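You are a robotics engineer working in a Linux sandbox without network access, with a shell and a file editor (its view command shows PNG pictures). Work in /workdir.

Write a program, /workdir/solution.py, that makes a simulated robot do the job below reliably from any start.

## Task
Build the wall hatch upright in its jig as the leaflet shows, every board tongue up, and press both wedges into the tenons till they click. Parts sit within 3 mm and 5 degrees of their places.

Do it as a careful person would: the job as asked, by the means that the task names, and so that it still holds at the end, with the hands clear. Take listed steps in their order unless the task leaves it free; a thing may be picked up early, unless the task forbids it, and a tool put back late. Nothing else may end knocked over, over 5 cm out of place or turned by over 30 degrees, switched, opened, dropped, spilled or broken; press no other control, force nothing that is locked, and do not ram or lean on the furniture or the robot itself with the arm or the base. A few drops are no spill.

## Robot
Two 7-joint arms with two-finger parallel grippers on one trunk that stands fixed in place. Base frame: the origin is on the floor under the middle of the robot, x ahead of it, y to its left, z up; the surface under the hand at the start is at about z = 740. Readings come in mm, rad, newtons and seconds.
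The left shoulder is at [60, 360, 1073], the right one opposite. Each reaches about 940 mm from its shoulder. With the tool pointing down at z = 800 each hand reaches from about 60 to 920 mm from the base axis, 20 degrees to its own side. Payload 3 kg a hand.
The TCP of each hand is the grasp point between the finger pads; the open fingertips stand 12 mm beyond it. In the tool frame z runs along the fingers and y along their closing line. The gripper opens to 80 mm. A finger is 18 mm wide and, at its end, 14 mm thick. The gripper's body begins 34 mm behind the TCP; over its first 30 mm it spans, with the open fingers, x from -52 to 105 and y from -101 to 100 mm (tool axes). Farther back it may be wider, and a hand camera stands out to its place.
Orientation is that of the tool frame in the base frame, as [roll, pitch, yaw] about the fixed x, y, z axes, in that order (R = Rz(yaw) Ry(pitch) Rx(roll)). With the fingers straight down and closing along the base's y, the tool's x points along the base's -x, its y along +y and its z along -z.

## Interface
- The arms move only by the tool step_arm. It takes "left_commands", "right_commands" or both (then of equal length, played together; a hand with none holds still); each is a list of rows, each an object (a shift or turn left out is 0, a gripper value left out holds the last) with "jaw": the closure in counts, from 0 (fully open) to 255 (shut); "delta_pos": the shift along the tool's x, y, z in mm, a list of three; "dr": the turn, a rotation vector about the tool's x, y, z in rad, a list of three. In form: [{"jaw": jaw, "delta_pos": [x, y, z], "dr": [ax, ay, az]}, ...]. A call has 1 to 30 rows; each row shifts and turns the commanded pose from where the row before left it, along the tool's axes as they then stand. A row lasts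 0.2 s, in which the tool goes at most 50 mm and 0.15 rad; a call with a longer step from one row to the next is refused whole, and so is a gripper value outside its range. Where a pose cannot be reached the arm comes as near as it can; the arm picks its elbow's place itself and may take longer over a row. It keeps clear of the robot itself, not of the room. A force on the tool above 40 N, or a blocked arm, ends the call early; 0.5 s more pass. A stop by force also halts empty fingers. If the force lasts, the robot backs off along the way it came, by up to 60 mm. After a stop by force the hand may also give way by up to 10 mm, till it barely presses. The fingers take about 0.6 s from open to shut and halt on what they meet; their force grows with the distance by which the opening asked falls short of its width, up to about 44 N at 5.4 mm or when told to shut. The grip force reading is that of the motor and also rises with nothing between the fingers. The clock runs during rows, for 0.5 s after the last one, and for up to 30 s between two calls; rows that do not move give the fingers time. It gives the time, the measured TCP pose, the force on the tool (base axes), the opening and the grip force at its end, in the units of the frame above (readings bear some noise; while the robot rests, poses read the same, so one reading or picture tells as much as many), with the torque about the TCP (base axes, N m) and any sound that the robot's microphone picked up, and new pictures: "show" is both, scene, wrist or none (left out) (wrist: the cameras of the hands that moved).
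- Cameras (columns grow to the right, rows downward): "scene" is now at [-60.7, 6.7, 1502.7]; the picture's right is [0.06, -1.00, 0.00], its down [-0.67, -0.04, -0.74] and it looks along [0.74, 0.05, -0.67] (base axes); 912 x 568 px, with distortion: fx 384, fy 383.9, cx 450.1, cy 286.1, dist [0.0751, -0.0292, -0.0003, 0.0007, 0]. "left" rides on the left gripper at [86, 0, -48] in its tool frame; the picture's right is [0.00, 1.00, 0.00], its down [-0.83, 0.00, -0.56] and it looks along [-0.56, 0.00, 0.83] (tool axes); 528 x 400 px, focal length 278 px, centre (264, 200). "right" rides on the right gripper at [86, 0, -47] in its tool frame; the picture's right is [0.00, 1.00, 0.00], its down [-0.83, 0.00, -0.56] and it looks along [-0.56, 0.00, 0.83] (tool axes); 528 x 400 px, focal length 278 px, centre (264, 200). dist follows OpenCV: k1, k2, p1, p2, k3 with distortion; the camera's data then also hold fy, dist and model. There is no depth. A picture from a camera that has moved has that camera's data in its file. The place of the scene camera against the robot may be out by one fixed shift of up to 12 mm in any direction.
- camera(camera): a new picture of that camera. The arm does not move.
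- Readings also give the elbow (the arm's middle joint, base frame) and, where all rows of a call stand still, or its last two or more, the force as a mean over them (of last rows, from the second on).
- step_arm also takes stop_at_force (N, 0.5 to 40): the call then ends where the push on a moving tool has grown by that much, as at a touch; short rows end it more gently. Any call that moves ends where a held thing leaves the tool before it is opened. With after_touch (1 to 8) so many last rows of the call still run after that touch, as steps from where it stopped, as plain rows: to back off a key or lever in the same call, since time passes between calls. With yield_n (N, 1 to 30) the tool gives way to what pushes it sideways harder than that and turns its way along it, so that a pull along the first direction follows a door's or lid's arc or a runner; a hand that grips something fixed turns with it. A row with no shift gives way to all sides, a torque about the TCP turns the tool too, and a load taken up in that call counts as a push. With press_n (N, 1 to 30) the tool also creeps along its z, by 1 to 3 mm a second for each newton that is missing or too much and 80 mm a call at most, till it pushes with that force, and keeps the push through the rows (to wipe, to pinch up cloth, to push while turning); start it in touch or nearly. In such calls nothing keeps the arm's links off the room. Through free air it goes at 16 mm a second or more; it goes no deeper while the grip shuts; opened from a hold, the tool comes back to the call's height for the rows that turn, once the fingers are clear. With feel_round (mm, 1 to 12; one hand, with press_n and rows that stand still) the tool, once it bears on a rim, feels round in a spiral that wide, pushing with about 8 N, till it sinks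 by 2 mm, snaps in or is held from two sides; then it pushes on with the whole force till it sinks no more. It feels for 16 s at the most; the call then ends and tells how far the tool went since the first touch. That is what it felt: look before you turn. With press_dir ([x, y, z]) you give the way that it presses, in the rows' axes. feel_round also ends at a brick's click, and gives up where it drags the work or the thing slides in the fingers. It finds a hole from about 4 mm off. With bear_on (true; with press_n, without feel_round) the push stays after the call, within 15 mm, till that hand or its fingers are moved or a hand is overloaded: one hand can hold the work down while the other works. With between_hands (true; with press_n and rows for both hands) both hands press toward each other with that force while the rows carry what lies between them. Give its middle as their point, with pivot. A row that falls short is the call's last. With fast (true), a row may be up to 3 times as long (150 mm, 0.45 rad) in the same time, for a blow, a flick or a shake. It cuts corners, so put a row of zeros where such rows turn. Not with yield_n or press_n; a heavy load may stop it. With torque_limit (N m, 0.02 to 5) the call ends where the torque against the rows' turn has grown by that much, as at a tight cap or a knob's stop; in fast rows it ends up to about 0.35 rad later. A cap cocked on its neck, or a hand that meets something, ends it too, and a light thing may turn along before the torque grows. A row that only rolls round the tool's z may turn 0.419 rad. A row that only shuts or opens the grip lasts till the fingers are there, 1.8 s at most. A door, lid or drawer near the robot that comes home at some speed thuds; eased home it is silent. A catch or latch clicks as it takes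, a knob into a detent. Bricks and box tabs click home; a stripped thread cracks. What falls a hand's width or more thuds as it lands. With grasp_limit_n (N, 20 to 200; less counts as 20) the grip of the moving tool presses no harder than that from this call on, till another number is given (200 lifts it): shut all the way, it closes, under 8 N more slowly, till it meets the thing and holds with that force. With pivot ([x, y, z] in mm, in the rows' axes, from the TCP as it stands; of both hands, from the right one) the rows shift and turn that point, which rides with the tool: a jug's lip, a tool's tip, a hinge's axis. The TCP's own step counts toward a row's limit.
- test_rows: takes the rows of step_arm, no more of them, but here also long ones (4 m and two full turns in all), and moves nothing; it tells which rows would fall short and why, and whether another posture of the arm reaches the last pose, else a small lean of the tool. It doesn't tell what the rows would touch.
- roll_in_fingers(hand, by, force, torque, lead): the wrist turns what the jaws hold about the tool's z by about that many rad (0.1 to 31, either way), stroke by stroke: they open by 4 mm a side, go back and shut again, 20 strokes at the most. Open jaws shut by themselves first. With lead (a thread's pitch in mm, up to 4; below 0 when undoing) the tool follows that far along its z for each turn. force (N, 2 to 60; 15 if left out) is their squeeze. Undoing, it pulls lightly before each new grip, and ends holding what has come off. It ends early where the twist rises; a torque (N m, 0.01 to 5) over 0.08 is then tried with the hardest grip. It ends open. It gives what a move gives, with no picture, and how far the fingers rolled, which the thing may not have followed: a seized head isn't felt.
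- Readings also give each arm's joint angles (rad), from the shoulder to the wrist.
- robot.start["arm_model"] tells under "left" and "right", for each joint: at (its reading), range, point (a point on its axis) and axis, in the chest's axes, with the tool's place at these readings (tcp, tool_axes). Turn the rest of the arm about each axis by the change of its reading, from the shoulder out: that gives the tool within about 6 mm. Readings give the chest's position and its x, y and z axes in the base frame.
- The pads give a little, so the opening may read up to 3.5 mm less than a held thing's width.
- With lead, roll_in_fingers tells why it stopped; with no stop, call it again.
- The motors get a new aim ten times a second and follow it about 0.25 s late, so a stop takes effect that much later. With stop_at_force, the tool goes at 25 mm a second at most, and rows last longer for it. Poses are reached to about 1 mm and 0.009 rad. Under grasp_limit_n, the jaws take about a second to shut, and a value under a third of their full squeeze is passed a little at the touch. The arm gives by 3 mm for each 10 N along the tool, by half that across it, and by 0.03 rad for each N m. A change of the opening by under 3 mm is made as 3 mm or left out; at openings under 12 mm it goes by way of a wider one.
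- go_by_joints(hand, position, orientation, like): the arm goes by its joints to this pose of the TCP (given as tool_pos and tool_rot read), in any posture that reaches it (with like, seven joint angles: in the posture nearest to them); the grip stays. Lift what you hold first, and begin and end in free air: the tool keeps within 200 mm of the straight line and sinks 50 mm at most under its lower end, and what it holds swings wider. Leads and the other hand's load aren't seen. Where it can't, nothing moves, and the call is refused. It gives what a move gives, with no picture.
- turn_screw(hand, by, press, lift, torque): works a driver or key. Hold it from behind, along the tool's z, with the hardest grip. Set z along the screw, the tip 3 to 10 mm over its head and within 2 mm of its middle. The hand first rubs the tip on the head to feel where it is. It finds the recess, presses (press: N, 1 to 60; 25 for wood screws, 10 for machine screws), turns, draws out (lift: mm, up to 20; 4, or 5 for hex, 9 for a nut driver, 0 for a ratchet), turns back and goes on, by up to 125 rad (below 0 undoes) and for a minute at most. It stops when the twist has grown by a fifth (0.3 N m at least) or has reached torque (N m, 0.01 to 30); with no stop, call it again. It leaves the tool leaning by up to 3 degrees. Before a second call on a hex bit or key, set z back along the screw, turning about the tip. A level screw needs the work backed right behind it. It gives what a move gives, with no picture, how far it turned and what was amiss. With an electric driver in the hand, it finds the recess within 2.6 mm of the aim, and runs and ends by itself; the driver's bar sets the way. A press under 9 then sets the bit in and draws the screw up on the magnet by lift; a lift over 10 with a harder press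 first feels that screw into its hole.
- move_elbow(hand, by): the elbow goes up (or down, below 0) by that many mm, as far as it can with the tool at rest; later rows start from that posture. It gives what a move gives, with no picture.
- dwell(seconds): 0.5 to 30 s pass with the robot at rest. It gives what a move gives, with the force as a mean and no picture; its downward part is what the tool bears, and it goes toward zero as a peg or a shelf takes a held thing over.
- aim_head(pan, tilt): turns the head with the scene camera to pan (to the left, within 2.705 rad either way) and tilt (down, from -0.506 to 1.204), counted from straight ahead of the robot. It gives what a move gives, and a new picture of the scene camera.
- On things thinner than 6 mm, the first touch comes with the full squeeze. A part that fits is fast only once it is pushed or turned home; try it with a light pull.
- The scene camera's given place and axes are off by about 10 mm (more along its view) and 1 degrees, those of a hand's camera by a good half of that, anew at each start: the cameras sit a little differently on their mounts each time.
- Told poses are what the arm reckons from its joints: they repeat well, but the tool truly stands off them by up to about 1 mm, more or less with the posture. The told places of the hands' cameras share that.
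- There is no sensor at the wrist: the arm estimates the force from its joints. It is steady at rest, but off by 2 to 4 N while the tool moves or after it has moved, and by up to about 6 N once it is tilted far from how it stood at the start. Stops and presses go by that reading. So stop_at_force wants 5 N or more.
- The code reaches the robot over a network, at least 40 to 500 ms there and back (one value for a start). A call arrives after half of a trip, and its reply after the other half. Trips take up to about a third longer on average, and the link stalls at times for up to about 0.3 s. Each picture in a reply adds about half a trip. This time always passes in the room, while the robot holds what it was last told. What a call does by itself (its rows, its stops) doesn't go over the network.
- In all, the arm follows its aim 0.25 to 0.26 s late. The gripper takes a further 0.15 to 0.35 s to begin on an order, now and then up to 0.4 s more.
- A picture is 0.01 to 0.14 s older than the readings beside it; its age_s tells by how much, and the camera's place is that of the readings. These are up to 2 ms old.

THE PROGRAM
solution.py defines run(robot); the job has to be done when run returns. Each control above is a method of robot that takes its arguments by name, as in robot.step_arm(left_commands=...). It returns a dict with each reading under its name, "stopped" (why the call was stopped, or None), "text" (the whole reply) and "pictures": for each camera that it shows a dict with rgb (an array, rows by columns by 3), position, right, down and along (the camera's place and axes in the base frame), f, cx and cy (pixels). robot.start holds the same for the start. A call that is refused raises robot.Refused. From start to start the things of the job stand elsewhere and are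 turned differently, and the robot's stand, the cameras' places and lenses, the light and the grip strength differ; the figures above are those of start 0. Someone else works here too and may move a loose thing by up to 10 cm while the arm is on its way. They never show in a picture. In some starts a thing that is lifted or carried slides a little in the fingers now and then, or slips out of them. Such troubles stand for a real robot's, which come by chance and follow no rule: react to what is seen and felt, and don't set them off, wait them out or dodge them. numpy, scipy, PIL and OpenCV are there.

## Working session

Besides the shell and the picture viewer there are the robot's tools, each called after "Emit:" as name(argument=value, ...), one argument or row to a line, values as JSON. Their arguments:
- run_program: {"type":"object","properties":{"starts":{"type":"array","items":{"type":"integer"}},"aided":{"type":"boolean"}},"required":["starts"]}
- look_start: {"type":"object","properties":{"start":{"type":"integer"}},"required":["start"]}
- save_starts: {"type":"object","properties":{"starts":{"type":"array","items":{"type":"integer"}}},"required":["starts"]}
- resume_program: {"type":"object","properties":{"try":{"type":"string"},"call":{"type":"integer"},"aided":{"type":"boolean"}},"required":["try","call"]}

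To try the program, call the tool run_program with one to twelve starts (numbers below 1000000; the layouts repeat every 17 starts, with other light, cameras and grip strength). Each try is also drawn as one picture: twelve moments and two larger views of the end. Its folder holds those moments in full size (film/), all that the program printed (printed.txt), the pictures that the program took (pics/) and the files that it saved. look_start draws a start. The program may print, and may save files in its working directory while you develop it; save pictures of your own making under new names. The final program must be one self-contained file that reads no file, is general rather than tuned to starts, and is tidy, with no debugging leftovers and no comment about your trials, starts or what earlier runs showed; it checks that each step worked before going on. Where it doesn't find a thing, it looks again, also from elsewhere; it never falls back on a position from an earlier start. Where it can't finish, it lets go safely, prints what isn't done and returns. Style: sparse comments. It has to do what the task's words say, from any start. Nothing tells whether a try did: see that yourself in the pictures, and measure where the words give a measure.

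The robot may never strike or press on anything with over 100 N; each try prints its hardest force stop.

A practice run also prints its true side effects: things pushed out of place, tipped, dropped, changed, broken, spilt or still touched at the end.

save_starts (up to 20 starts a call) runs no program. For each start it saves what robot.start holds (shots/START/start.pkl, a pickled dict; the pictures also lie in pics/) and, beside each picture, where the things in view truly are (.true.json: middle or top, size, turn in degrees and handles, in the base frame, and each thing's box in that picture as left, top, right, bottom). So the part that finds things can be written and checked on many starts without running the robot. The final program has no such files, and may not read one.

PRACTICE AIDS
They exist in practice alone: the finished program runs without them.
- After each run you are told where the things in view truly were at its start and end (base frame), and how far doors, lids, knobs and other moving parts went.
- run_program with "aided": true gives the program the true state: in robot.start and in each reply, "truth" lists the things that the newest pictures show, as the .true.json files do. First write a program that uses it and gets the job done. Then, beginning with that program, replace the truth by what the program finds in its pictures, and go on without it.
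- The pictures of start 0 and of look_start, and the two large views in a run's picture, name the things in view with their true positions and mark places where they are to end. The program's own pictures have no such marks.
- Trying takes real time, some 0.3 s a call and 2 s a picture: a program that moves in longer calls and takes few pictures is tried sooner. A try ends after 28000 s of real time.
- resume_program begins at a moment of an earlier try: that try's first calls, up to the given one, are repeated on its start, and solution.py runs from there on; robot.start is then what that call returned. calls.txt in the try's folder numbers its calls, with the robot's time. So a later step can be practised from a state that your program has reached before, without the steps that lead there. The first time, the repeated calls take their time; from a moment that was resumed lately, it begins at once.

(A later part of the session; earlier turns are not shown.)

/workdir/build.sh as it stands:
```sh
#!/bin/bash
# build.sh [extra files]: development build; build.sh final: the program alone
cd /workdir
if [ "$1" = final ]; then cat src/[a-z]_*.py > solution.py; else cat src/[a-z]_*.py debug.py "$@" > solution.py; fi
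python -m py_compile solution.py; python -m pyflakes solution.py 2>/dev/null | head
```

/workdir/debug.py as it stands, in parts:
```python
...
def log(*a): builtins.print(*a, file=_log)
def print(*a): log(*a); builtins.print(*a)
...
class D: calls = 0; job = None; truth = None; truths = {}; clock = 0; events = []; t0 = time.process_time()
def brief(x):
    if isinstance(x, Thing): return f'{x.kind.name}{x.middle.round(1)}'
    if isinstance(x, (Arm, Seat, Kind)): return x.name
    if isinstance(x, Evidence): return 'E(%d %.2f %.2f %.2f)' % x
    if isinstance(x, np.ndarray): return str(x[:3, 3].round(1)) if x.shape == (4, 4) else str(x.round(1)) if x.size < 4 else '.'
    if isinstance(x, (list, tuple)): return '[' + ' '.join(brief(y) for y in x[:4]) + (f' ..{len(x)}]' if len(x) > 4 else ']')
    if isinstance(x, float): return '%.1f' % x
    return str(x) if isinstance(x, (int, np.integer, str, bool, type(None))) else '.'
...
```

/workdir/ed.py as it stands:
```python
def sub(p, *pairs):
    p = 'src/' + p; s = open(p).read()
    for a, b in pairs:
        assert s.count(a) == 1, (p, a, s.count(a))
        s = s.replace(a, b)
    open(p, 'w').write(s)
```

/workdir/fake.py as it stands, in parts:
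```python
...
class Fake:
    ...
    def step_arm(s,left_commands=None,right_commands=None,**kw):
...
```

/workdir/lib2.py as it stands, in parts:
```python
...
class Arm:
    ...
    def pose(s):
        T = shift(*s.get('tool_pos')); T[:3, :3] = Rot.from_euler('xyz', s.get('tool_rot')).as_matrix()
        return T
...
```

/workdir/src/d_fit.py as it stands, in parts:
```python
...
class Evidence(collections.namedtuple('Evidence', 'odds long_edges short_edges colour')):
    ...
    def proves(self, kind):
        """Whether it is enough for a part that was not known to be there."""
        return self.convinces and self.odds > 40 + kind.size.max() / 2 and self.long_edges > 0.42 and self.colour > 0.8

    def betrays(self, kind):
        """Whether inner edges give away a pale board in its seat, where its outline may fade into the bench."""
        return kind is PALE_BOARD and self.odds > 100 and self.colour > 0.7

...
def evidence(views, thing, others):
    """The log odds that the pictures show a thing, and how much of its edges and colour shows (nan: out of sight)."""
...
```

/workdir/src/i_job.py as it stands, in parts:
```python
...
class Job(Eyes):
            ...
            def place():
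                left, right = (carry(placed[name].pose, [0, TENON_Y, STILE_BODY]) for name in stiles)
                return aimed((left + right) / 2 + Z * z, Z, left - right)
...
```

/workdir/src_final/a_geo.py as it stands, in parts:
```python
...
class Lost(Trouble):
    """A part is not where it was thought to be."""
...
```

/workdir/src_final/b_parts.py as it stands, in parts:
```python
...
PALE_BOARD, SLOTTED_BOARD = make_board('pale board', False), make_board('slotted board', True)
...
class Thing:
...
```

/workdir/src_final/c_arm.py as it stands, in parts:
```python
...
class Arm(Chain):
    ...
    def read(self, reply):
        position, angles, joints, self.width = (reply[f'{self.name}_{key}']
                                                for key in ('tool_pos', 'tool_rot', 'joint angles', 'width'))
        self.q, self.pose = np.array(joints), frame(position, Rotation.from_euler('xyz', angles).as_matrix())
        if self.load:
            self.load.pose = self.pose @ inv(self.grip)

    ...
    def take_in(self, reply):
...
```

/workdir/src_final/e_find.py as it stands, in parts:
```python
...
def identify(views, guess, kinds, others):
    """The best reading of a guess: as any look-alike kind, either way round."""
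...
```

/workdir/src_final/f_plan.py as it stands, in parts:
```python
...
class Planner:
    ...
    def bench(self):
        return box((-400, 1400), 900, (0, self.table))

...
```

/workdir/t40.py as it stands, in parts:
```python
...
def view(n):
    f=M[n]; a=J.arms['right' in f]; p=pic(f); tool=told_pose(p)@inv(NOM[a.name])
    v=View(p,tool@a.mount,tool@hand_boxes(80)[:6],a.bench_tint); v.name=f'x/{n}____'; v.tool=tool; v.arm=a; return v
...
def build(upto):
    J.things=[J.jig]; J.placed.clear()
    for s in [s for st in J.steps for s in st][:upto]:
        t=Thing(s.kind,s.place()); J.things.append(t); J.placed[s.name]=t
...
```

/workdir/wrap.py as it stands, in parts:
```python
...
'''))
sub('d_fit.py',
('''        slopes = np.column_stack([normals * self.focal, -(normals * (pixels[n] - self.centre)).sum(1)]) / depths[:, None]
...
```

```bash
cd /workdir && export OMP_NUM_THREADS=1 OPENBLAS_NUM_THREADS=1 && grep filled v/t43.txt | grep -v 021_start4 | sed 's/.*filled//' | sort -n | paste - - - - | cut -c1-170; cat > t44.py <<'E'
from t40 import *
r=np.array(sorted(M))
for name,upto,ns in (('b4 r1',6,[352,354,357,361,368,373]),('b4 r2',6,[376,380,385,390,392,394]),('b5(empty)',7,[352,354,357,361,368,373])):
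    build(upto); seat=[s for st in J.steps for s in st][upto]; vs=[view(n) for n in ns]
    t=identify(vs,Thing(PALE_BOARD,seat.place()),[PALE_BOARD],J.things); e=evidence(vs,t,J.things)
    print(name,'%5.0f %.2f %.2f %.2f'%e,e.betrays(PALE_BOARD),e.proves(PALE_BOARD),t.pose[2,2].round(2),t.middle)
E
python t44.py | tail -3; python - <<'E'
import re,glob,numpy as np
rows={}
for f in sorted(glob.glob('runs/02[67]*/log.txt')):
    ctx='survey'
    for l in open(f):
        if l.startswith('>'):
            w=l.split(); ctx={'calibrate':'survey'}.get(w[2],w[2])+(' stay' if 'stay' in l else ' sup' if w[2]=='measure' and '[[' in l else '')
        m=re.match(r'\s*(\d+) views (.*?)\[(.*?)\] E\((.*)\)',l)
        if m and 'board' in m[2]: rows.setdefault((m[2],ctx),[]).append([float(x) for x in m[4].split()])
np.set_printoptions(precision=2,suppress=True)
import warnings; warnings.simplefilter('ignore')
for k,v in sorted(rows.items()): v=np.array(v); print(k,len(v),'min',np.nanmin(v,0),'5%',np.nanpercentile(v,5,0),'med',np.nanmedian(v,0))
E
```

```text
     0 nan nan nan   ^	     0 nan nan nan   ^	     0 nan nan nan   ^	     0 nan nan nan   ^
     0 nan nan nan   ^	     0 nan nan nan   ^	     0 nan nan nan   ^	     0 nan nan nan   ^
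     0 nan nan nan   ^	     0 nan nan nan   ^	     0 nan nan nan   ^	     0 nan nan nan   ^
     0 nan nan nan   ^	     0 nan nan nan   ^	     0 nan nan nan   ^	     0 nan nan nan   ^
     1 nan nan 0.96   v	     1 nan nan 1.00   ^	     1 nan nan nan   ^	     1 nan nan nan   ^
     2 nan nan nan   ^	     2 nan nan nan   ^	     4 nan nan 0.87   ^	     4 nan nan nan   ^
     5 nan nan 0.93   v	     5 nan nan nan   v	     5 nan nan nan   v	     7 nan nan nan   ^
    10 0.62 nan nan   v	    10 nan nan nan   ^	    11 nan nan 0.89   ^	    12 0.48 nan nan   ^
    14 nan nan 0.97   ^	    14 nan nan 1.00   ^	    15 nan nan 1.00   ^	    16 nan nan 0.93   ^
    20 0.47 nan 1.00   ^	    22 0.68 nan nan   v	    22 nan nan 1.00   ^	    26 0.45 nan 1.00   v
    26 0.76 nan nan   v	    28 0.51 nan 0.98   v	    29 0.47 nan 0.79   v	    29 0.49 nan 1.00   ^
    30 0.37 nan nan   v	    30 0.46 nan 0.96   v	    30 0.54 nan 1.00   ^	    30 nan nan 0.92   ^
    32 0.55 nan 0.44   v	    34 nan nan 0.97   ^	    35 0.45 nan 1.00   ^	    36 0.51 nan 1.00   ^
    37 0.49 nan 1.00   ^	    38 0.54 nan 0.95   ^	    38 0.70 nan 0.88   v	    39 nan nan 0.98   ^
    43 0.73 nan 0.90   ^	    44 nan nan 0.89   ^	    47 0.54 nan 1.00   ^	    48 0.57 nan 0.99   ^
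    50 0.48 nan 0.97   ^	    54 0.57 nan 0.83   ^	    55 0.53 nan 1.00   ^	    56 0.40 nan 1.00   ^
    57 0.47 nan 0.99   ^	    59 0.57 nan 0.99   ^	    60 0.67 nan 1.00   ^	    60 0.70 nan 0.92   ^
    68 0.48 nan 1.00   ^	    69 0.38 nan 0.93   ^	    72 0.47 nan 1.00   ^	    82 0.53 nan 0.97   ^
    89 0.53 nan 0.99   ^	    94 0.53 nan 1.00   ^	   101 0.74 nan 0.96 B ^	   102 0.55 nan 0.86 B ^
   103 0.59 nan 1.00 B ^	   114 0.59 nan 0.86 B ^	   115 0.59 nan 0.96 B ^	   121 0.65 nan 0.98 B ^
   174 0.50 nan 0.99 BP^	   312 0.33 nan 0.98 B ^	  1162 0.58 nan 1.00 BP^	  1257 0.56 nan 1.00 BP^
  1265 0.58 nan 0.99 BP^			
b4 r1   757 0.35 nan 0.98 True False 1.0 [785.79   0.18 912.66]
b4 r2     8 0.18 nan 1.00 False False 1.0 [785.74   0.18 912.36]
b5(empty)  -285 0.18 nan 0.84 False False -0.98 [784.2    0.19 948.16]
('pale board', 'check_pick') 83 min [303.     0.47   0.2    0.91] 5% [362.2    0.55   0.26   0.94] med [588.     0.67   0.39   1.  ]
('pale board', 'locate_seated') 80 min [137.     0.39   0.38   0.74] 5% [174.85   0.44   0.38   0.94] med [454.     0.58   0.38   1.  ]
('pale board', 'look_round') 81 min [-1944.       0.01     0.       0.  ] 5% [-725.      0.05    0.01    0.72] med [20.    0.53  0.41  0.96]
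('pale board', 'measure') 115 min [-127.      0.14    0.04    0.79] 5% [-61.9    0.21   0.19   0.88] med [607.     0.62   0.48   0.98]
('pale board', 'measure stay') 81 min [226.     0.55   0.62   0.87] 5% [421.     0.64   0.64   0.92] med [749.     0.74   0.76   0.98]
('pale board', 'measure sup') 80 min [499.     0.56   0.5    0.89] 5% [778.95   0.59   0.56   0.91] med [1056.      0.67    0.66    0.98]
('pale board', 'survey') 96 min [822.     0.41   0.23   0.  ] 5% [1166.      0.54    0.3     0.  ] med [1573.      0.65    0.44    0.99]
('slotted board', 'check_pick') 20 min [246.     0.5    0.61   1.  ] 5% [323.9    0.52   0.62   1.  ] med [643.     0.64   0.72   1.  ]
('slotted board', 'locate_seated') 16 min [230.     0.38   0.34   0.93] 5% [233.75   0.42   0.43   0.95] med [313.5    0.5    0.54   0.99]
('slotted board', 'look_round') 40 min [-1033.       0.06     0.01     0.  ] 5% [-899.15    0.06    0.04    0.  ] med [28.5   0.5   0.48  0.94]
('slotted board', 'measure') 19 min [192.     0.57   0.53   0.8 ] 5% [271.2    0.59   0.6    0.82] med [726.     0.71   0.68   0.95]
('slotted board', 'measure stay') 17 min [661.     0.63   0.59   0.85] 5% [661.8    0.65   0.64   0.88] med [822.     0.68   0.73   0.93]
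('slotted board', 'measure sup') 16 min [921.     0.59   0.5    0.83] 5% [938.25   0.59   0.54   0.88] med [1252.5     0.7     0.67    0.92]
('slotted board', 'survey') 48 min [1013.      0.49    0.31    0.  ] 5% [1170.45    0.54    0.32    0.  ] med [1621.      0.62    0.46    0.03]
```

```bash
cd /workdir && python - <<'EOF'
from ed import sub
sub('d_fit.py',('''give away a pale board in its seat, where its outline may fade into the bench."""
        return kind is PALE_BOARD and''','''give away a board in its seat, where its outline may fade into the background."""
        return kind in (PALE_BOARD, SLOTTED_BOARD) and'''))
EOF
cat > torture2.py <<'EOF'

# ======== forced doubts about seated parts, to practise the recovery
class T: rng = None; done = set(); seat = None; drop = False
_enter2 = Job.enter
def enter2(self, arm, seat, bottom, fall):
    T.seat = seat
    T.drop = seat.name not in T.done and 'board' in seat.name and T.rng.random() < 0.3
    try: return _enter2(self, arm, seat, bottom, fall)
    finally: T.drop = False
Job.enter = enter2
_ls2 = Job.locate_seated
def ls2(self, part, supports, observer, looks):
    if T.seat.name not in T.done and T.rng.random() < (0.9 if T.seat.name == 'board 4' else 0.3):
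        T.done.add(T.seat.name); log('DROP', D.calls, 'blind', T.seat.name); D.events.append(f'{D.calls}:BLIND {T.seat.name}'); raise Lost(part)
    return _ls2(self, part, supports, observer, looks)
Job.locate_seated = ls2
def SABOTAGE(spy, name, k):
    if T.rng is None: T.rng = np.random.default_rng(int(abs(np.sum(spy.start['left_tool_pos'])) * 1000))
    if not (T.drop and name == 'step_arm' and k.get('stop_at_force') == 16): return
    T.drop = False; T.done.add(T.seat.name); arm = next(a for a in D.job.arms if a.load); r = spy.robot
    r.step_arm(**{arm.name + '_commands': [{'jaw': round(255 * (1 - (arm.width + 7) / 80))}, {}, {}]})
    reply = r.step_arm(**{arm.name + '_commands': [{'jaw': 255}]})
    log('DROP', D.calls, brief(arm.load)); D.events.append(f'{D.calls}:DROP {T.seat.name}'); arm.read(reply); arm.aim = arm.pose
    arm.take_in(reply)
EOF
./build.sh torture2.py; awk 'length>120{print FILENAME":"FNR}' src/*.py
```

```text
(no output)
```

Emit:
run_program(
  starts=[5004,113,114,104,105,116,108,110],
  aided=true,
)

```text
start 5004: the program ran to its end; ended at 1760 s after 970 calls; force stops 0; side effects: none; picture: runs/029_start5004/film.png
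truly, at the start (base frame, mm): tongued rail middle [787.0, 224.0, 760.0], turned -1.0 degrees; grooved rail middle [788.0, 427.0, 757.0], turned 8.0 degrees; grooved stile middle [778.0, 281.0, 753.0], turned -92.0 degrees; grooved stile middle [791.0, 354.0, 753.0], turned -87.0 degrees; pale hatch board middle [645.0, -305.0, 769.0], turned -90.0 degrees; pale hatch board middle [695.0, -305.0, 769.0], turned -90.0 degrees; pale hatch board middle [795.0, -305.0, 769.0], turned -90.0 degrees; pale hatch board middle [845.0, -305.0, 769.0], turned -90.0 degrees; slotted hatch board middle [745.0, -305.0, 769.0], turned -90.0 degrees; pale hatch board middle [895.0, -305.0, 769.0], turned -90.0 degrees; tenon wedge middle [660.0, 25.0, 765.0], turned -90.0 degrees; tenon wedge middle [660.0, -25.0, 765.0], turned -90.0 degrees
truly, at the end (base frame, mm): tongued rail middle [785.0, 0.0, 772.0], turned -90.0 degrees; grooved rail middle [785.0, 0.0, 1020.0], turned -90.0 degrees; grooved stile middle [785.0, 112.0, 896.0], turned -90.0 degrees; grooved stile middle [785.0, -112.0, 896.0], turned 90.0 degrees; pale hatch board middle [785.0, -1.0, 843.0], turned 90.0 degrees; pale hatch board middle [785.0, 0.0, 807.0], turned 90.0 degrees; pale hatch board middle [785.0, 0.0, 879.0], turned 90.0 degrees; pale hatch board middle [785.0, 0.0, 915.0], turned -90.0 degrees; slotted hatch board middle [785.0, 0.0, 951.0], turned 90.0 degrees; pale hatch board middle [785.0, 0.0, 987.0], turned -90.0 degrees; tenon wedge middle [785.0, 116.0, 1036.0], turned -90.0 degrees; tenon wedge middle [785.0, -116.0, 1036.0], turned -90.0 degrees
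The hatch is built and both wedges have clicked.
calls 963 clock 1759.5 cpu 397 241:BLIND board 2; 241:confirm:lost pale board; 311:DROP board 3; 311:lower:lost pale board; 371:DROP board 4; 371:lower:lost pale board; 468:DROP board 6; 483:not made out pale board; 491:hand_over:lost pale board; 511:drag; 536:check_pick:lost pale board; 616:insert:lost grooved rail; 626:drag; 650:grasp:lost grooved rail; 702:feel grooved rail; 746:BLIND right wedge; 746:confirm:lost wedge; 877:BLIND left wedge; 877:confirm:lost wedge

start 113: the program ran to its end; ended at 1974 s after 1078 calls; force stops 0; side effects: none; picture: runs/029_start113/film.png
truly, at the start (base frame, mm): tongued rail middle [748.0, 196.0, 760.0], turned -1.0 degrees; grooved rail middle [740.0, 424.0, 757.0], turned -4.0 degrees; grooved stile middle [760.0, 269.0, 753.0], turned -94.0 degrees; grooved stile middle [740.0, 342.0, 753.0], turned -87.0 degrees; pale hatch board middle [645.0, -305.0, 769.0], turned -90.0 degrees; pale hatch board middle [695.0, -305.0, 769.0], turned -90.0 degrees; pale hatch board middle [795.0, -305.0, 769.0], turned -90.0 degrees; pale hatch board middle [845.0, -305.0, 769.0], turned -90.0 degrees; slotted hatch board middle [745.0, -305.0, 769.0], turned -90.0 degrees; pale hatch board middle [895.0, -305.0, 769.0], turned -90.0 degrees; tenon wedge middle [660.0, 25.0, 765.0], turned -90.0 degrees; tenon wedge middle [660.0, -25.0, 765.0], turned -90.0 degrees
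truly, at the end (base frame, mm): tongued rail middle [785.0, -1.0, 772.0], turned -90.0 degrees; grooved rail middle [784.0, -1.0, 1020.0], turned 90.0 degrees; grooved stile middle [785.0, 111.0, 896.0], turned -90.0 degrees; grooved stile middle [785.0, -113.0, 896.0], turned 90.0 degrees; pale hatch board middle [785.0, -1.0, 879.0], turned -90.0 degrees; pale hatch board middle [785.0, 0.0, 807.0], turned 90.0 degrees; pale hatch board middle [785.0, -1.0, 843.0], turned 90.0 degrees; pale hatch board middle [785.0, -1.0, 915.0], turned -90.0 degrees; slotted hatch board middle [785.0, -1.0, 951.0], turned 90.0 degrees; pale hatch board middle [785.0, -2.0, 987.0], turned 90.0 degrees; tenon wedge middle [785.0, 115.0, 1036.0], turned -89.0 degrees; tenon wedge middle [785.0, -117.0, 1037.0], turned -91.0 degrees
The hatch is built and both wedges have clicked.
calls 1073 clock 1973.7 cpu 450 84:BLIND bottom rail; 84:confirm:lost tongued rail; 212:DROP board 1; 212:lower:lost pale board; 359:DROP board 4; 359:lower:lost pale board; 442:grasp:lost pale board; 522:not made out pale board; 544:not made out pale board; 558:not made out pale board; 569:FLIP; 659:insert:lost pale board; 698:hand_over:lost pale board; 801:BLIND top rail; 801:confirm:lost grooved rail; 895:feel wedge; 900:BLIND right wedge; 900:confirm:lost wedge

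start 114: the program ran to its end; ended at 2254 s after 1183 calls; force stops 3, the hardest at 58 N; side effects: wj wedge0 on the floor; picture: runs/029_start114/film.png
truly, at the start (base frame, mm): tongued rail middle [810.0, 206.0, 760.0], turned 3.0 degrees; grooved rail middle [747.0, 406.0, 757.0], turned 2.0 degrees; grooved stile middle [756.0, 269.0, 753.0], turned -93.0 degrees; grooved stile middle [765.0, 334.0, 753.0], turned -89.0 degrees; pale hatch board middle [645.0, -305.0, 769.0], turned -90.0 degrees; pale hatch board middle [695.0, -305.0, 769.0], turned -90.0 degrees; pale hatch board middle [795.0, -305.0, 769.0], turned -90.0 degrees; pale hatch board middle [845.0, -305.0, 769.0], turned -90.0 degrees; slotted hatch board middle [745.0, -305.0, 769.0], turned -90.0 degrees; pale hatch board middle [895.0, -305.0, 769.0], turned -90.0 degrees; tenon wedge middle [660.0, 25.0, 765.0], turned -90.0 degrees; tenon wedge middle [660.0, -25.0, 765.0], turned -90.0 degrees
truly, at the end (base frame, mm): tongued rail middle [785.0, 0.0, 772.0], turned -90.0 degrees; grooved rail middle [785.0, 0.0, 1020.0], turned -90.0 degrees; grooved stile middle [785.0, 112.0, 897.0], turned -90.0 degrees; grooved stile middle [785.0, -112.0, 897.0], turned 90.0 degrees; pale hatch board middle [785.0, 0.0, 843.0], turned 90.0 degrees; pale hatch board middle [785.0, 0.0, 807.0], turned 90.0 degrees; pale hatch board middle [785.0, 0.0, 879.0], turned 90.0 degrees; pale hatch board middle [785.0, -1.0, 915.0], turned -90.0 degrees; slotted hatch board middle [785.0, -1.0, 951.0], turned 90.0 degrees; pale hatch board middle [785.0, -1.0, 987.0], turned -90.0 degrees; tenon wedge middle [785.0, -116.0, 1036.0], turned -90.0 degrees
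Stopped, can not find the wedge. Not done: left wedge.
calls 1178 clock 2253.7 cpu 444 171:BLIND right stile; 171:confirm:lost stile; 189:BUMP stopped (right hand): the force on the t; 190:BUMP stopped (right hand): the force on the t; 191:BUMP stopped (right hand): the force on the t; 225:BLIND board 1; 225:confirm:lost pale board; 378:BLIND board 4; 378:confirm:lost pale board; 474:DROP board 6; 489:not made out pale board; 499:not made out pale board; 507:insert:lost pale board; 643:feel wedge; 648:BLIND right wedge; 648:confirm:lost wedge; 768:insert:lost wedge; 1174:search:can not find the wedge

start 104: the program ran to its end; ended at 1375 s after 684 calls; force stops 0; side effects: none; picture: runs/029_start104/film.png
truly, at the start (base frame, mm): tongued rail middle [792.0, 208.0, 760.0], turned -3.0 degrees; grooved rail middle [812.0, 453.0, 757.0], turned 14.0 degrees; grooved stile middle [785.0, 274.0, 753.0], turned -90.0 degrees; grooved stile middle [832.0, 360.0, 753.0], turned -85.0 degrees; pale hatch board middle [645.0, -305.0, 769.0], turned -90.0 degrees; pale hatch board middle [695.0, -305.0, 769.0], turned -90.0 degrees; pale hatch board middle [795.0, -305.0, 769.0], turned -90.0 degrees; pale hatch board middle [845.0, -305.0, 769.0], turned -90.0 degrees; slotted hatch board middle [745.0, -305.0, 769.0], turned -90.0 degrees; pale hatch board middle [895.0, -305.0, 769.0], turned -90.0 degrees; tenon wedge middle [660.0, 25.0, 765.0], turned -90.0 degrees; tenon wedge middle [660.0, -25.0, 765.0], turned -90.0 degrees
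truly, at the end (base frame, mm): tongued rail middle [785.0, 0.0, 772.0], turned -90.0 degrees; grooved rail middle [785.0, 0.0, 1020.0], turned -90.0 degrees; grooved stile middle [785.0, 112.0, 897.0], turned -90.0 degrees; grooved stile middle [785.0, -112.0, 897.0], turned 90.0 degrees; pale hatch board middle [785.0, 0.0, 843.0], turned 90.0 degrees; pale hatch board middle [785.0, 0.0, 807.0], turned 90.0 degrees; pale hatch board middle [785.0, 0.0, 879.0], turned 90.0 degrees; pale hatch board middle [785.0, 1.0, 915.0], turned -90.0 degrees; slotted hatch board middle [785.0, 1.0, 951.0], turned 90.0 degrees; pale hatch board middle [785.0, 1.0, 987.0], turned -90.0 degrees; tenon wedge middle [785.0, 116.0, 1036.0], turned -90.0 degrees; tenon wedge middle [785.0, -116.0, 1036.0], turned -90.0 degrees
The hatch is built and both wedges have clicked.
calls 680 clock 1375.0 cpu 279 238:BLIND board 2; 238:confirm:lost pale board; 301:DROP board 3; 301:lower:lost pale board; 373:DROP board 4; 373:lower:lost pale board; 487:check_pick:lost grooved rail; 528:feel grooved rail; 551:BLIND top rail; 551:confirm:lost grooved rail

start 105: the program ran to its end; ended at 4048 s after 1638 calls; force stops 6, the hardest at 60 N; side effects: none; picture: runs/029_start105/film.png
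truly, at the start (base frame, mm): tongued rail middle [734.0, 212.0, 760.0], turned -4.0 degrees; grooved rail middle [752.0, 451.0, 757.0], turned -10.0 degrees; grooved stile middle [771.0, 276.0, 753.0], turned -90.0 degrees; grooved stile middle [766.0, 363.0, 753.0], turned -92.0 degrees; pale hatch board middle [645.0, -305.0, 769.0], turned -90.0 degrees; pale hatch board middle [695.0, -305.0, 769.0], turned -90.0 degrees; pale hatch board middle [795.0, -305.0, 769.0], turned -90.0 degrees; pale hatch board middle [845.0, -305.0, 769.0], turned -90.0 degrees; slotted hatch board middle [745.0, -305.0, 769.0], turned -90.0 degrees; pale hatch board middle [895.0, -305.0, 769.0], turned -90.0 degrees; tenon wedge middle [660.0, 25.0, 765.0], turned -90.0 degrees; tenon wedge middle [660.0, -25.0, 765.0], turned -90.0 degrees
truly, at the end (base frame, mm): tongued rail middle [785.0, 0.0, 772.0], turned -90.0 degrees; grooved rail middle [785.0, 3.0, 1020.0], turned -90.0 degrees; grooved stile middle [785.0, 114.0, 897.0], turned -90.0 degrees; grooved stile middle [785.0, -110.0, 893.0], turned 90.0 degrees; pale hatch board middle [785.0, 1.0, 843.0], turned 90.0 degrees; pale hatch board middle [785.0, 1.0, 807.0], turned 90.0 degrees; pale hatch board middle [785.0, 2.0, 879.0], turned 90.0 degrees; pale hatch board middle [785.0, 3.0, 915.0], turned -90.0 degrees; slotted hatch board middle [785.0, 3.0, 951.0], turned 90.0 degrees; pale hatch board middle [785.0, 4.0, 987.0], turned -90.0 degrees; tenon wedge middle [704.0, -516.0, 743.0], turned 57.0 degrees; tenon wedge middle [867.0, -510.0, 743.0], turned -16.0 degrees
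Stopped, gave up on the left wedge: lost track of a wedge. Not done: left wedge, right wedge.
calls 1631 clock 4047.9 cpu 462 77:feel tongued rail; 158:BLIND right stile; 158:confirm:lost stile; 175:BUMP stopped (right hand): the force on the t; 176:BUMP stopped (right hand): the force on the t; 177:BUMP stopped (right hand): the force on the t; 178:BUMP stopped (right hand): the force on the t; 179:BUMP stopped (right hand): the force on the t; 180:BUMP stopped (right hand): the force on the t; 257:BLIND board 1; 257:confirm:lost pale board; 311:DROP board 2; 311:lower:lost pale board; 423:BLIND board 4; 423:confirm:lost pale board; 481:DROP board 5; 481:lower:lost slotted board; 601:BLIND top rail; 601:confirm:lost grooved rail; 693:feel wedge; 706:feel wedge; 724:feel wedge; 737:feel wedge; 781:feel wedge

start 116: the program ran to its end; ended at 1426 s after 788 calls; force stops 0; side effects: none; picture: runs/029_start116/film.png
truly, at the start (base frame, mm): tongued rail middle [762.0, 212.0, 760.0], turned -6.0 degrees; grooved rail middle [726.0, 425.0, 757.0], turned -1.0 degrees; grooved stile middle [766.0, 284.0, 753.0], turned -88.0 degrees; grooved stile middle [814.0, 367.0, 753.0], turned -90.0 degrees; pale hatch board middle [645.0, -305.0, 769.0], turned -90.0 degrees; pale hatch board middle [695.0, -305.0, 769.0], turned -90.0 degrees; pale hatch board middle [795.0, -305.0, 769.0], turned -90.0 degrees; pale hatch board middle [845.0, -305.0, 769.0], turned -90.0 degrees; slotted hatch board middle [745.0, -305.0, 769.0], turned -90.0 degrees; pale hatch board middle [895.0, -305.0, 769.0], turned -90.0 degrees; tenon wedge middle [660.0, 25.0, 765.0], turned -90.0 degrees; tenon wedge middle [660.0, -25.0, 765.0], turned -90.0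 degrees
truly, at the end (base frame, mm): tongued rail middle [785.0, 0.0, 772.0], turned -90.0 degrees; grooved rail middle [785.0, 0.0, 1020.0], turned -90.0 degrees; grooved stile middle [785.0, 112.0, 896.0], turned -90.0 degrees; grooved stile middle [785.0, -112.0, 896.0], turned 90.0 degrees; pale hatch board middle [785.0, 0.0, 843.0], turned -90.0 degrees; pale hatch board middle [785.0, 0.0, 807.0], turned 90.0 degrees; pale hatch board middle [785.0, 1.0, 879.0], turned 90.0 degrees; pale hatch board middle [785.0, -1.0, 915.0], turned -90.0 degrees; slotted hatch board middle [785.0, 0.0, 951.0], turned 90.0 degrees; pale hatch board middle [785.0, -1.0, 987.0], turned -90.0 degrees; tenon wedge middle [785.0, 116.0, 1036.0], turned -90.0 degrees; tenon wedge middle [785.0, -116.0, 1036.0], turned -90.0 degrees
The hatch is built and both wedges have clicked.
calls 783 clock 1426.4 cpu 282 79:feel tongued rail; 95:grasp:lost stile; 226:BLIND board 1; 226:confirm:lost pale board; 342:DROP board 3; 342:lower:lost pale board; 409:BLIND board 4; 409:confirm:lost pale board; 474:DROP board 5; 474:lower:lost slotted board; 555:check_pick:lost grooved rail; 574:grasp:lost grooved rail; 652:BLIND right wedge; 652:confirm:lost wedge

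start 108: the program ran to its end; ended at 2074 s after 1110 calls; force stops 0; side effects: none; picture: runs/029_start108/film.png
truly, at the start (base frame, mm): tongued rail middle [787.0, 224.0, 760.0], turned -1.0 degrees; grooved rail middle [788.0, 427.0, 757.0], turned 8.0 degrees; grooved stile middle [778.0, 281.0, 753.0], turned -92.0 degrees; grooved stile middle [791.0, 354.0, 753.0], turned -87.0 degrees; pale hatch board middle [645.0, -305.0, 769.0], turned -90.0 degrees; pale hatch board middle [695.0, -305.0, 769.0], turned -90.0 degrees; pale hatch board middle [795.0, -305.0, 769.0], turned -90.0 degrees; pale hatch board middle [845.0, -305.0, 769.0], turned -90.0 degrees; slotted hatch board middle [745.0, -305.0, 769.0], turned -90.0 degrees; pale hatch board middle [895.0, -305.0, 769.0], turned -90.0 degrees; tenon wedge middle [660.0, 25.0, 765.0], turned -90.0 degrees; tenon wedge middle [660.0, -25.0, 765.0], turned -90.0 degrees
truly, at the end (base frame, mm): tongued rail middle [785.0, -1.0, 772.0], turned -90.0 degrees; grooved rail middle [785.0, 0.0, 1020.0], turned -90.0 degrees; grooved stile middle [785.0, 112.0, 896.0], turned -90.0 degrees; grooved stile middle [785.0, -113.0, 896.0], turned 90.0 degrees; pale hatch board middle [785.0, -1.0, 843.0], turned -90.0 degrees; pale hatch board middle [785.0, -1.0, 807.0], turned 90.0 degrees; pale hatch board middle [785.0, -1.0, 879.0], turned 90.0 degrees; pale hatch board middle [785.0, -1.0, 915.0], turned -90.0 degrees; slotted hatch board middle [785.0, 0.0, 951.0], turned -90.0 degrees; pale hatch board middle [785.0, -1.0, 987.0], turned -90.0 degrees; tenon wedge middle [785.0, 116.0, 1036.0], turned -90.0 degrees; tenon wedge middle [785.0, -117.0, 1036.0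], turned -90.0 degrees
The hatch is built and both wedges have clicked.
calls 1101 clock 2073.9 cpu 441 202:BLIND board 1; 202:confirm:lost pale board; 239:grasp:lost pale board; 264:insert:lost pale board; 297:confirm:lost pale board; 325:grasp:lost pale board; 362:locate_seated:lost pale board; 385:drag; 438:BLIND board 2; 438:confirm:lost pale board; 504:DROP board 3; 504:lower:lost pale board; 571:DROP board 4; 571:lower:lost pale board; 612:grasp:lost slotted board; 668:DROP board 5; 668:lower:lost slotted board; 792:BLIND top rail; 792:confirm:lost grooved rail; 892:BLIND right wedge; 892:confirm:lost wedge; 1017:BLIND left wedge; 1017:confirm:lost wedge

start 110: the program ran to its end; ended at 1532 s after 855 calls; force stops 0; side effects: none; picture: runs/029_start110/film.png
truly, at the start (base frame, mm): tongued rail middle [787.0, 197.0, 760.0], turned 1.0 degrees; grooved rail middle [809.0, 436.0, 757.0], turned 7.0 degrees; grooved stile middle [791.0, 263.0, 753.0], turned -84.0 degrees; grooved stile middle [778.0, 352.0, 753.0], turned -85.0 degrees; pale hatch board middle [645.0, -305.0, 769.0], turned -90.0 degrees; pale hatch board middle [695.0, -305.0, 769.0], turned -90.0 degrees; pale hatch board middle [795.0, -305.0, 769.0], turned -90.0 degrees; pale hatch board middle [845.0, -305.0, 769.0], turned -90.0 degrees; slotted hatch board middle [745.0, -305.0, 769.0], turned -90.0 degrees; pale hatch board middle [895.0, -305.0, 769.0], turned -90.0 degrees; tenon wedge middle [660.0, 25.0, 765.0], turned -90.0 degrees; tenon wedge middle [660.0, -25.0, 765.0], turned -90.0 degrees
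truly, at the end (base frame, mm): tongued rail middle [785.0, 0.0, 772.0], turned -90.0 degrees; grooved rail middle [785.0, 0.0, 1020.0], turned -90.0 degrees; grooved stile middle [785.0, -112.0, 896.0], turned 90.0 degrees; grooved stile middle [785.0, 112.0, 896.0], turned -90.0 degrees; pale hatch board middle [785.0, -1.0, 843.0], turned 90.0 degrees; pale hatch board middle [785.0, 0.0, 807.0], turned 90.0 degrees; pale hatch board middle [785.0, -1.0, 879.0], turned 90.0 degrees; pale hatch board middle [785.0, -1.0, 915.0], turned -90.0 degrees; slotted hatch board middle [785.0, -1.0, 951.0], turned 90.0 degrees; pale hatch board middle [785.0, 0.0, 987.0], turned -90.0 degrees; tenon wedge middle [785.0, 116.0, 1036.0], turned -90.0 degrees; tenon wedge middle [785.0, -116.0, 1036.0], turned -91.0 degrees
The hatch is built and both wedges have clicked.
calls 844 clock 1531.9 cpu 362 189:DROP board 1; 189:lower:lost pale board; 296:DROP board 3; 296:lower:lost pale board; 368:BLIND board 4; 368:confirm:lost pale board; 481:DROP board 6; 494:not made out pale board; 519:not made out pale board; 528:measure:lost pale board; 553:drag; 584:drag; 766:BLIND left wedge; 766:confirm:lost wedge
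```

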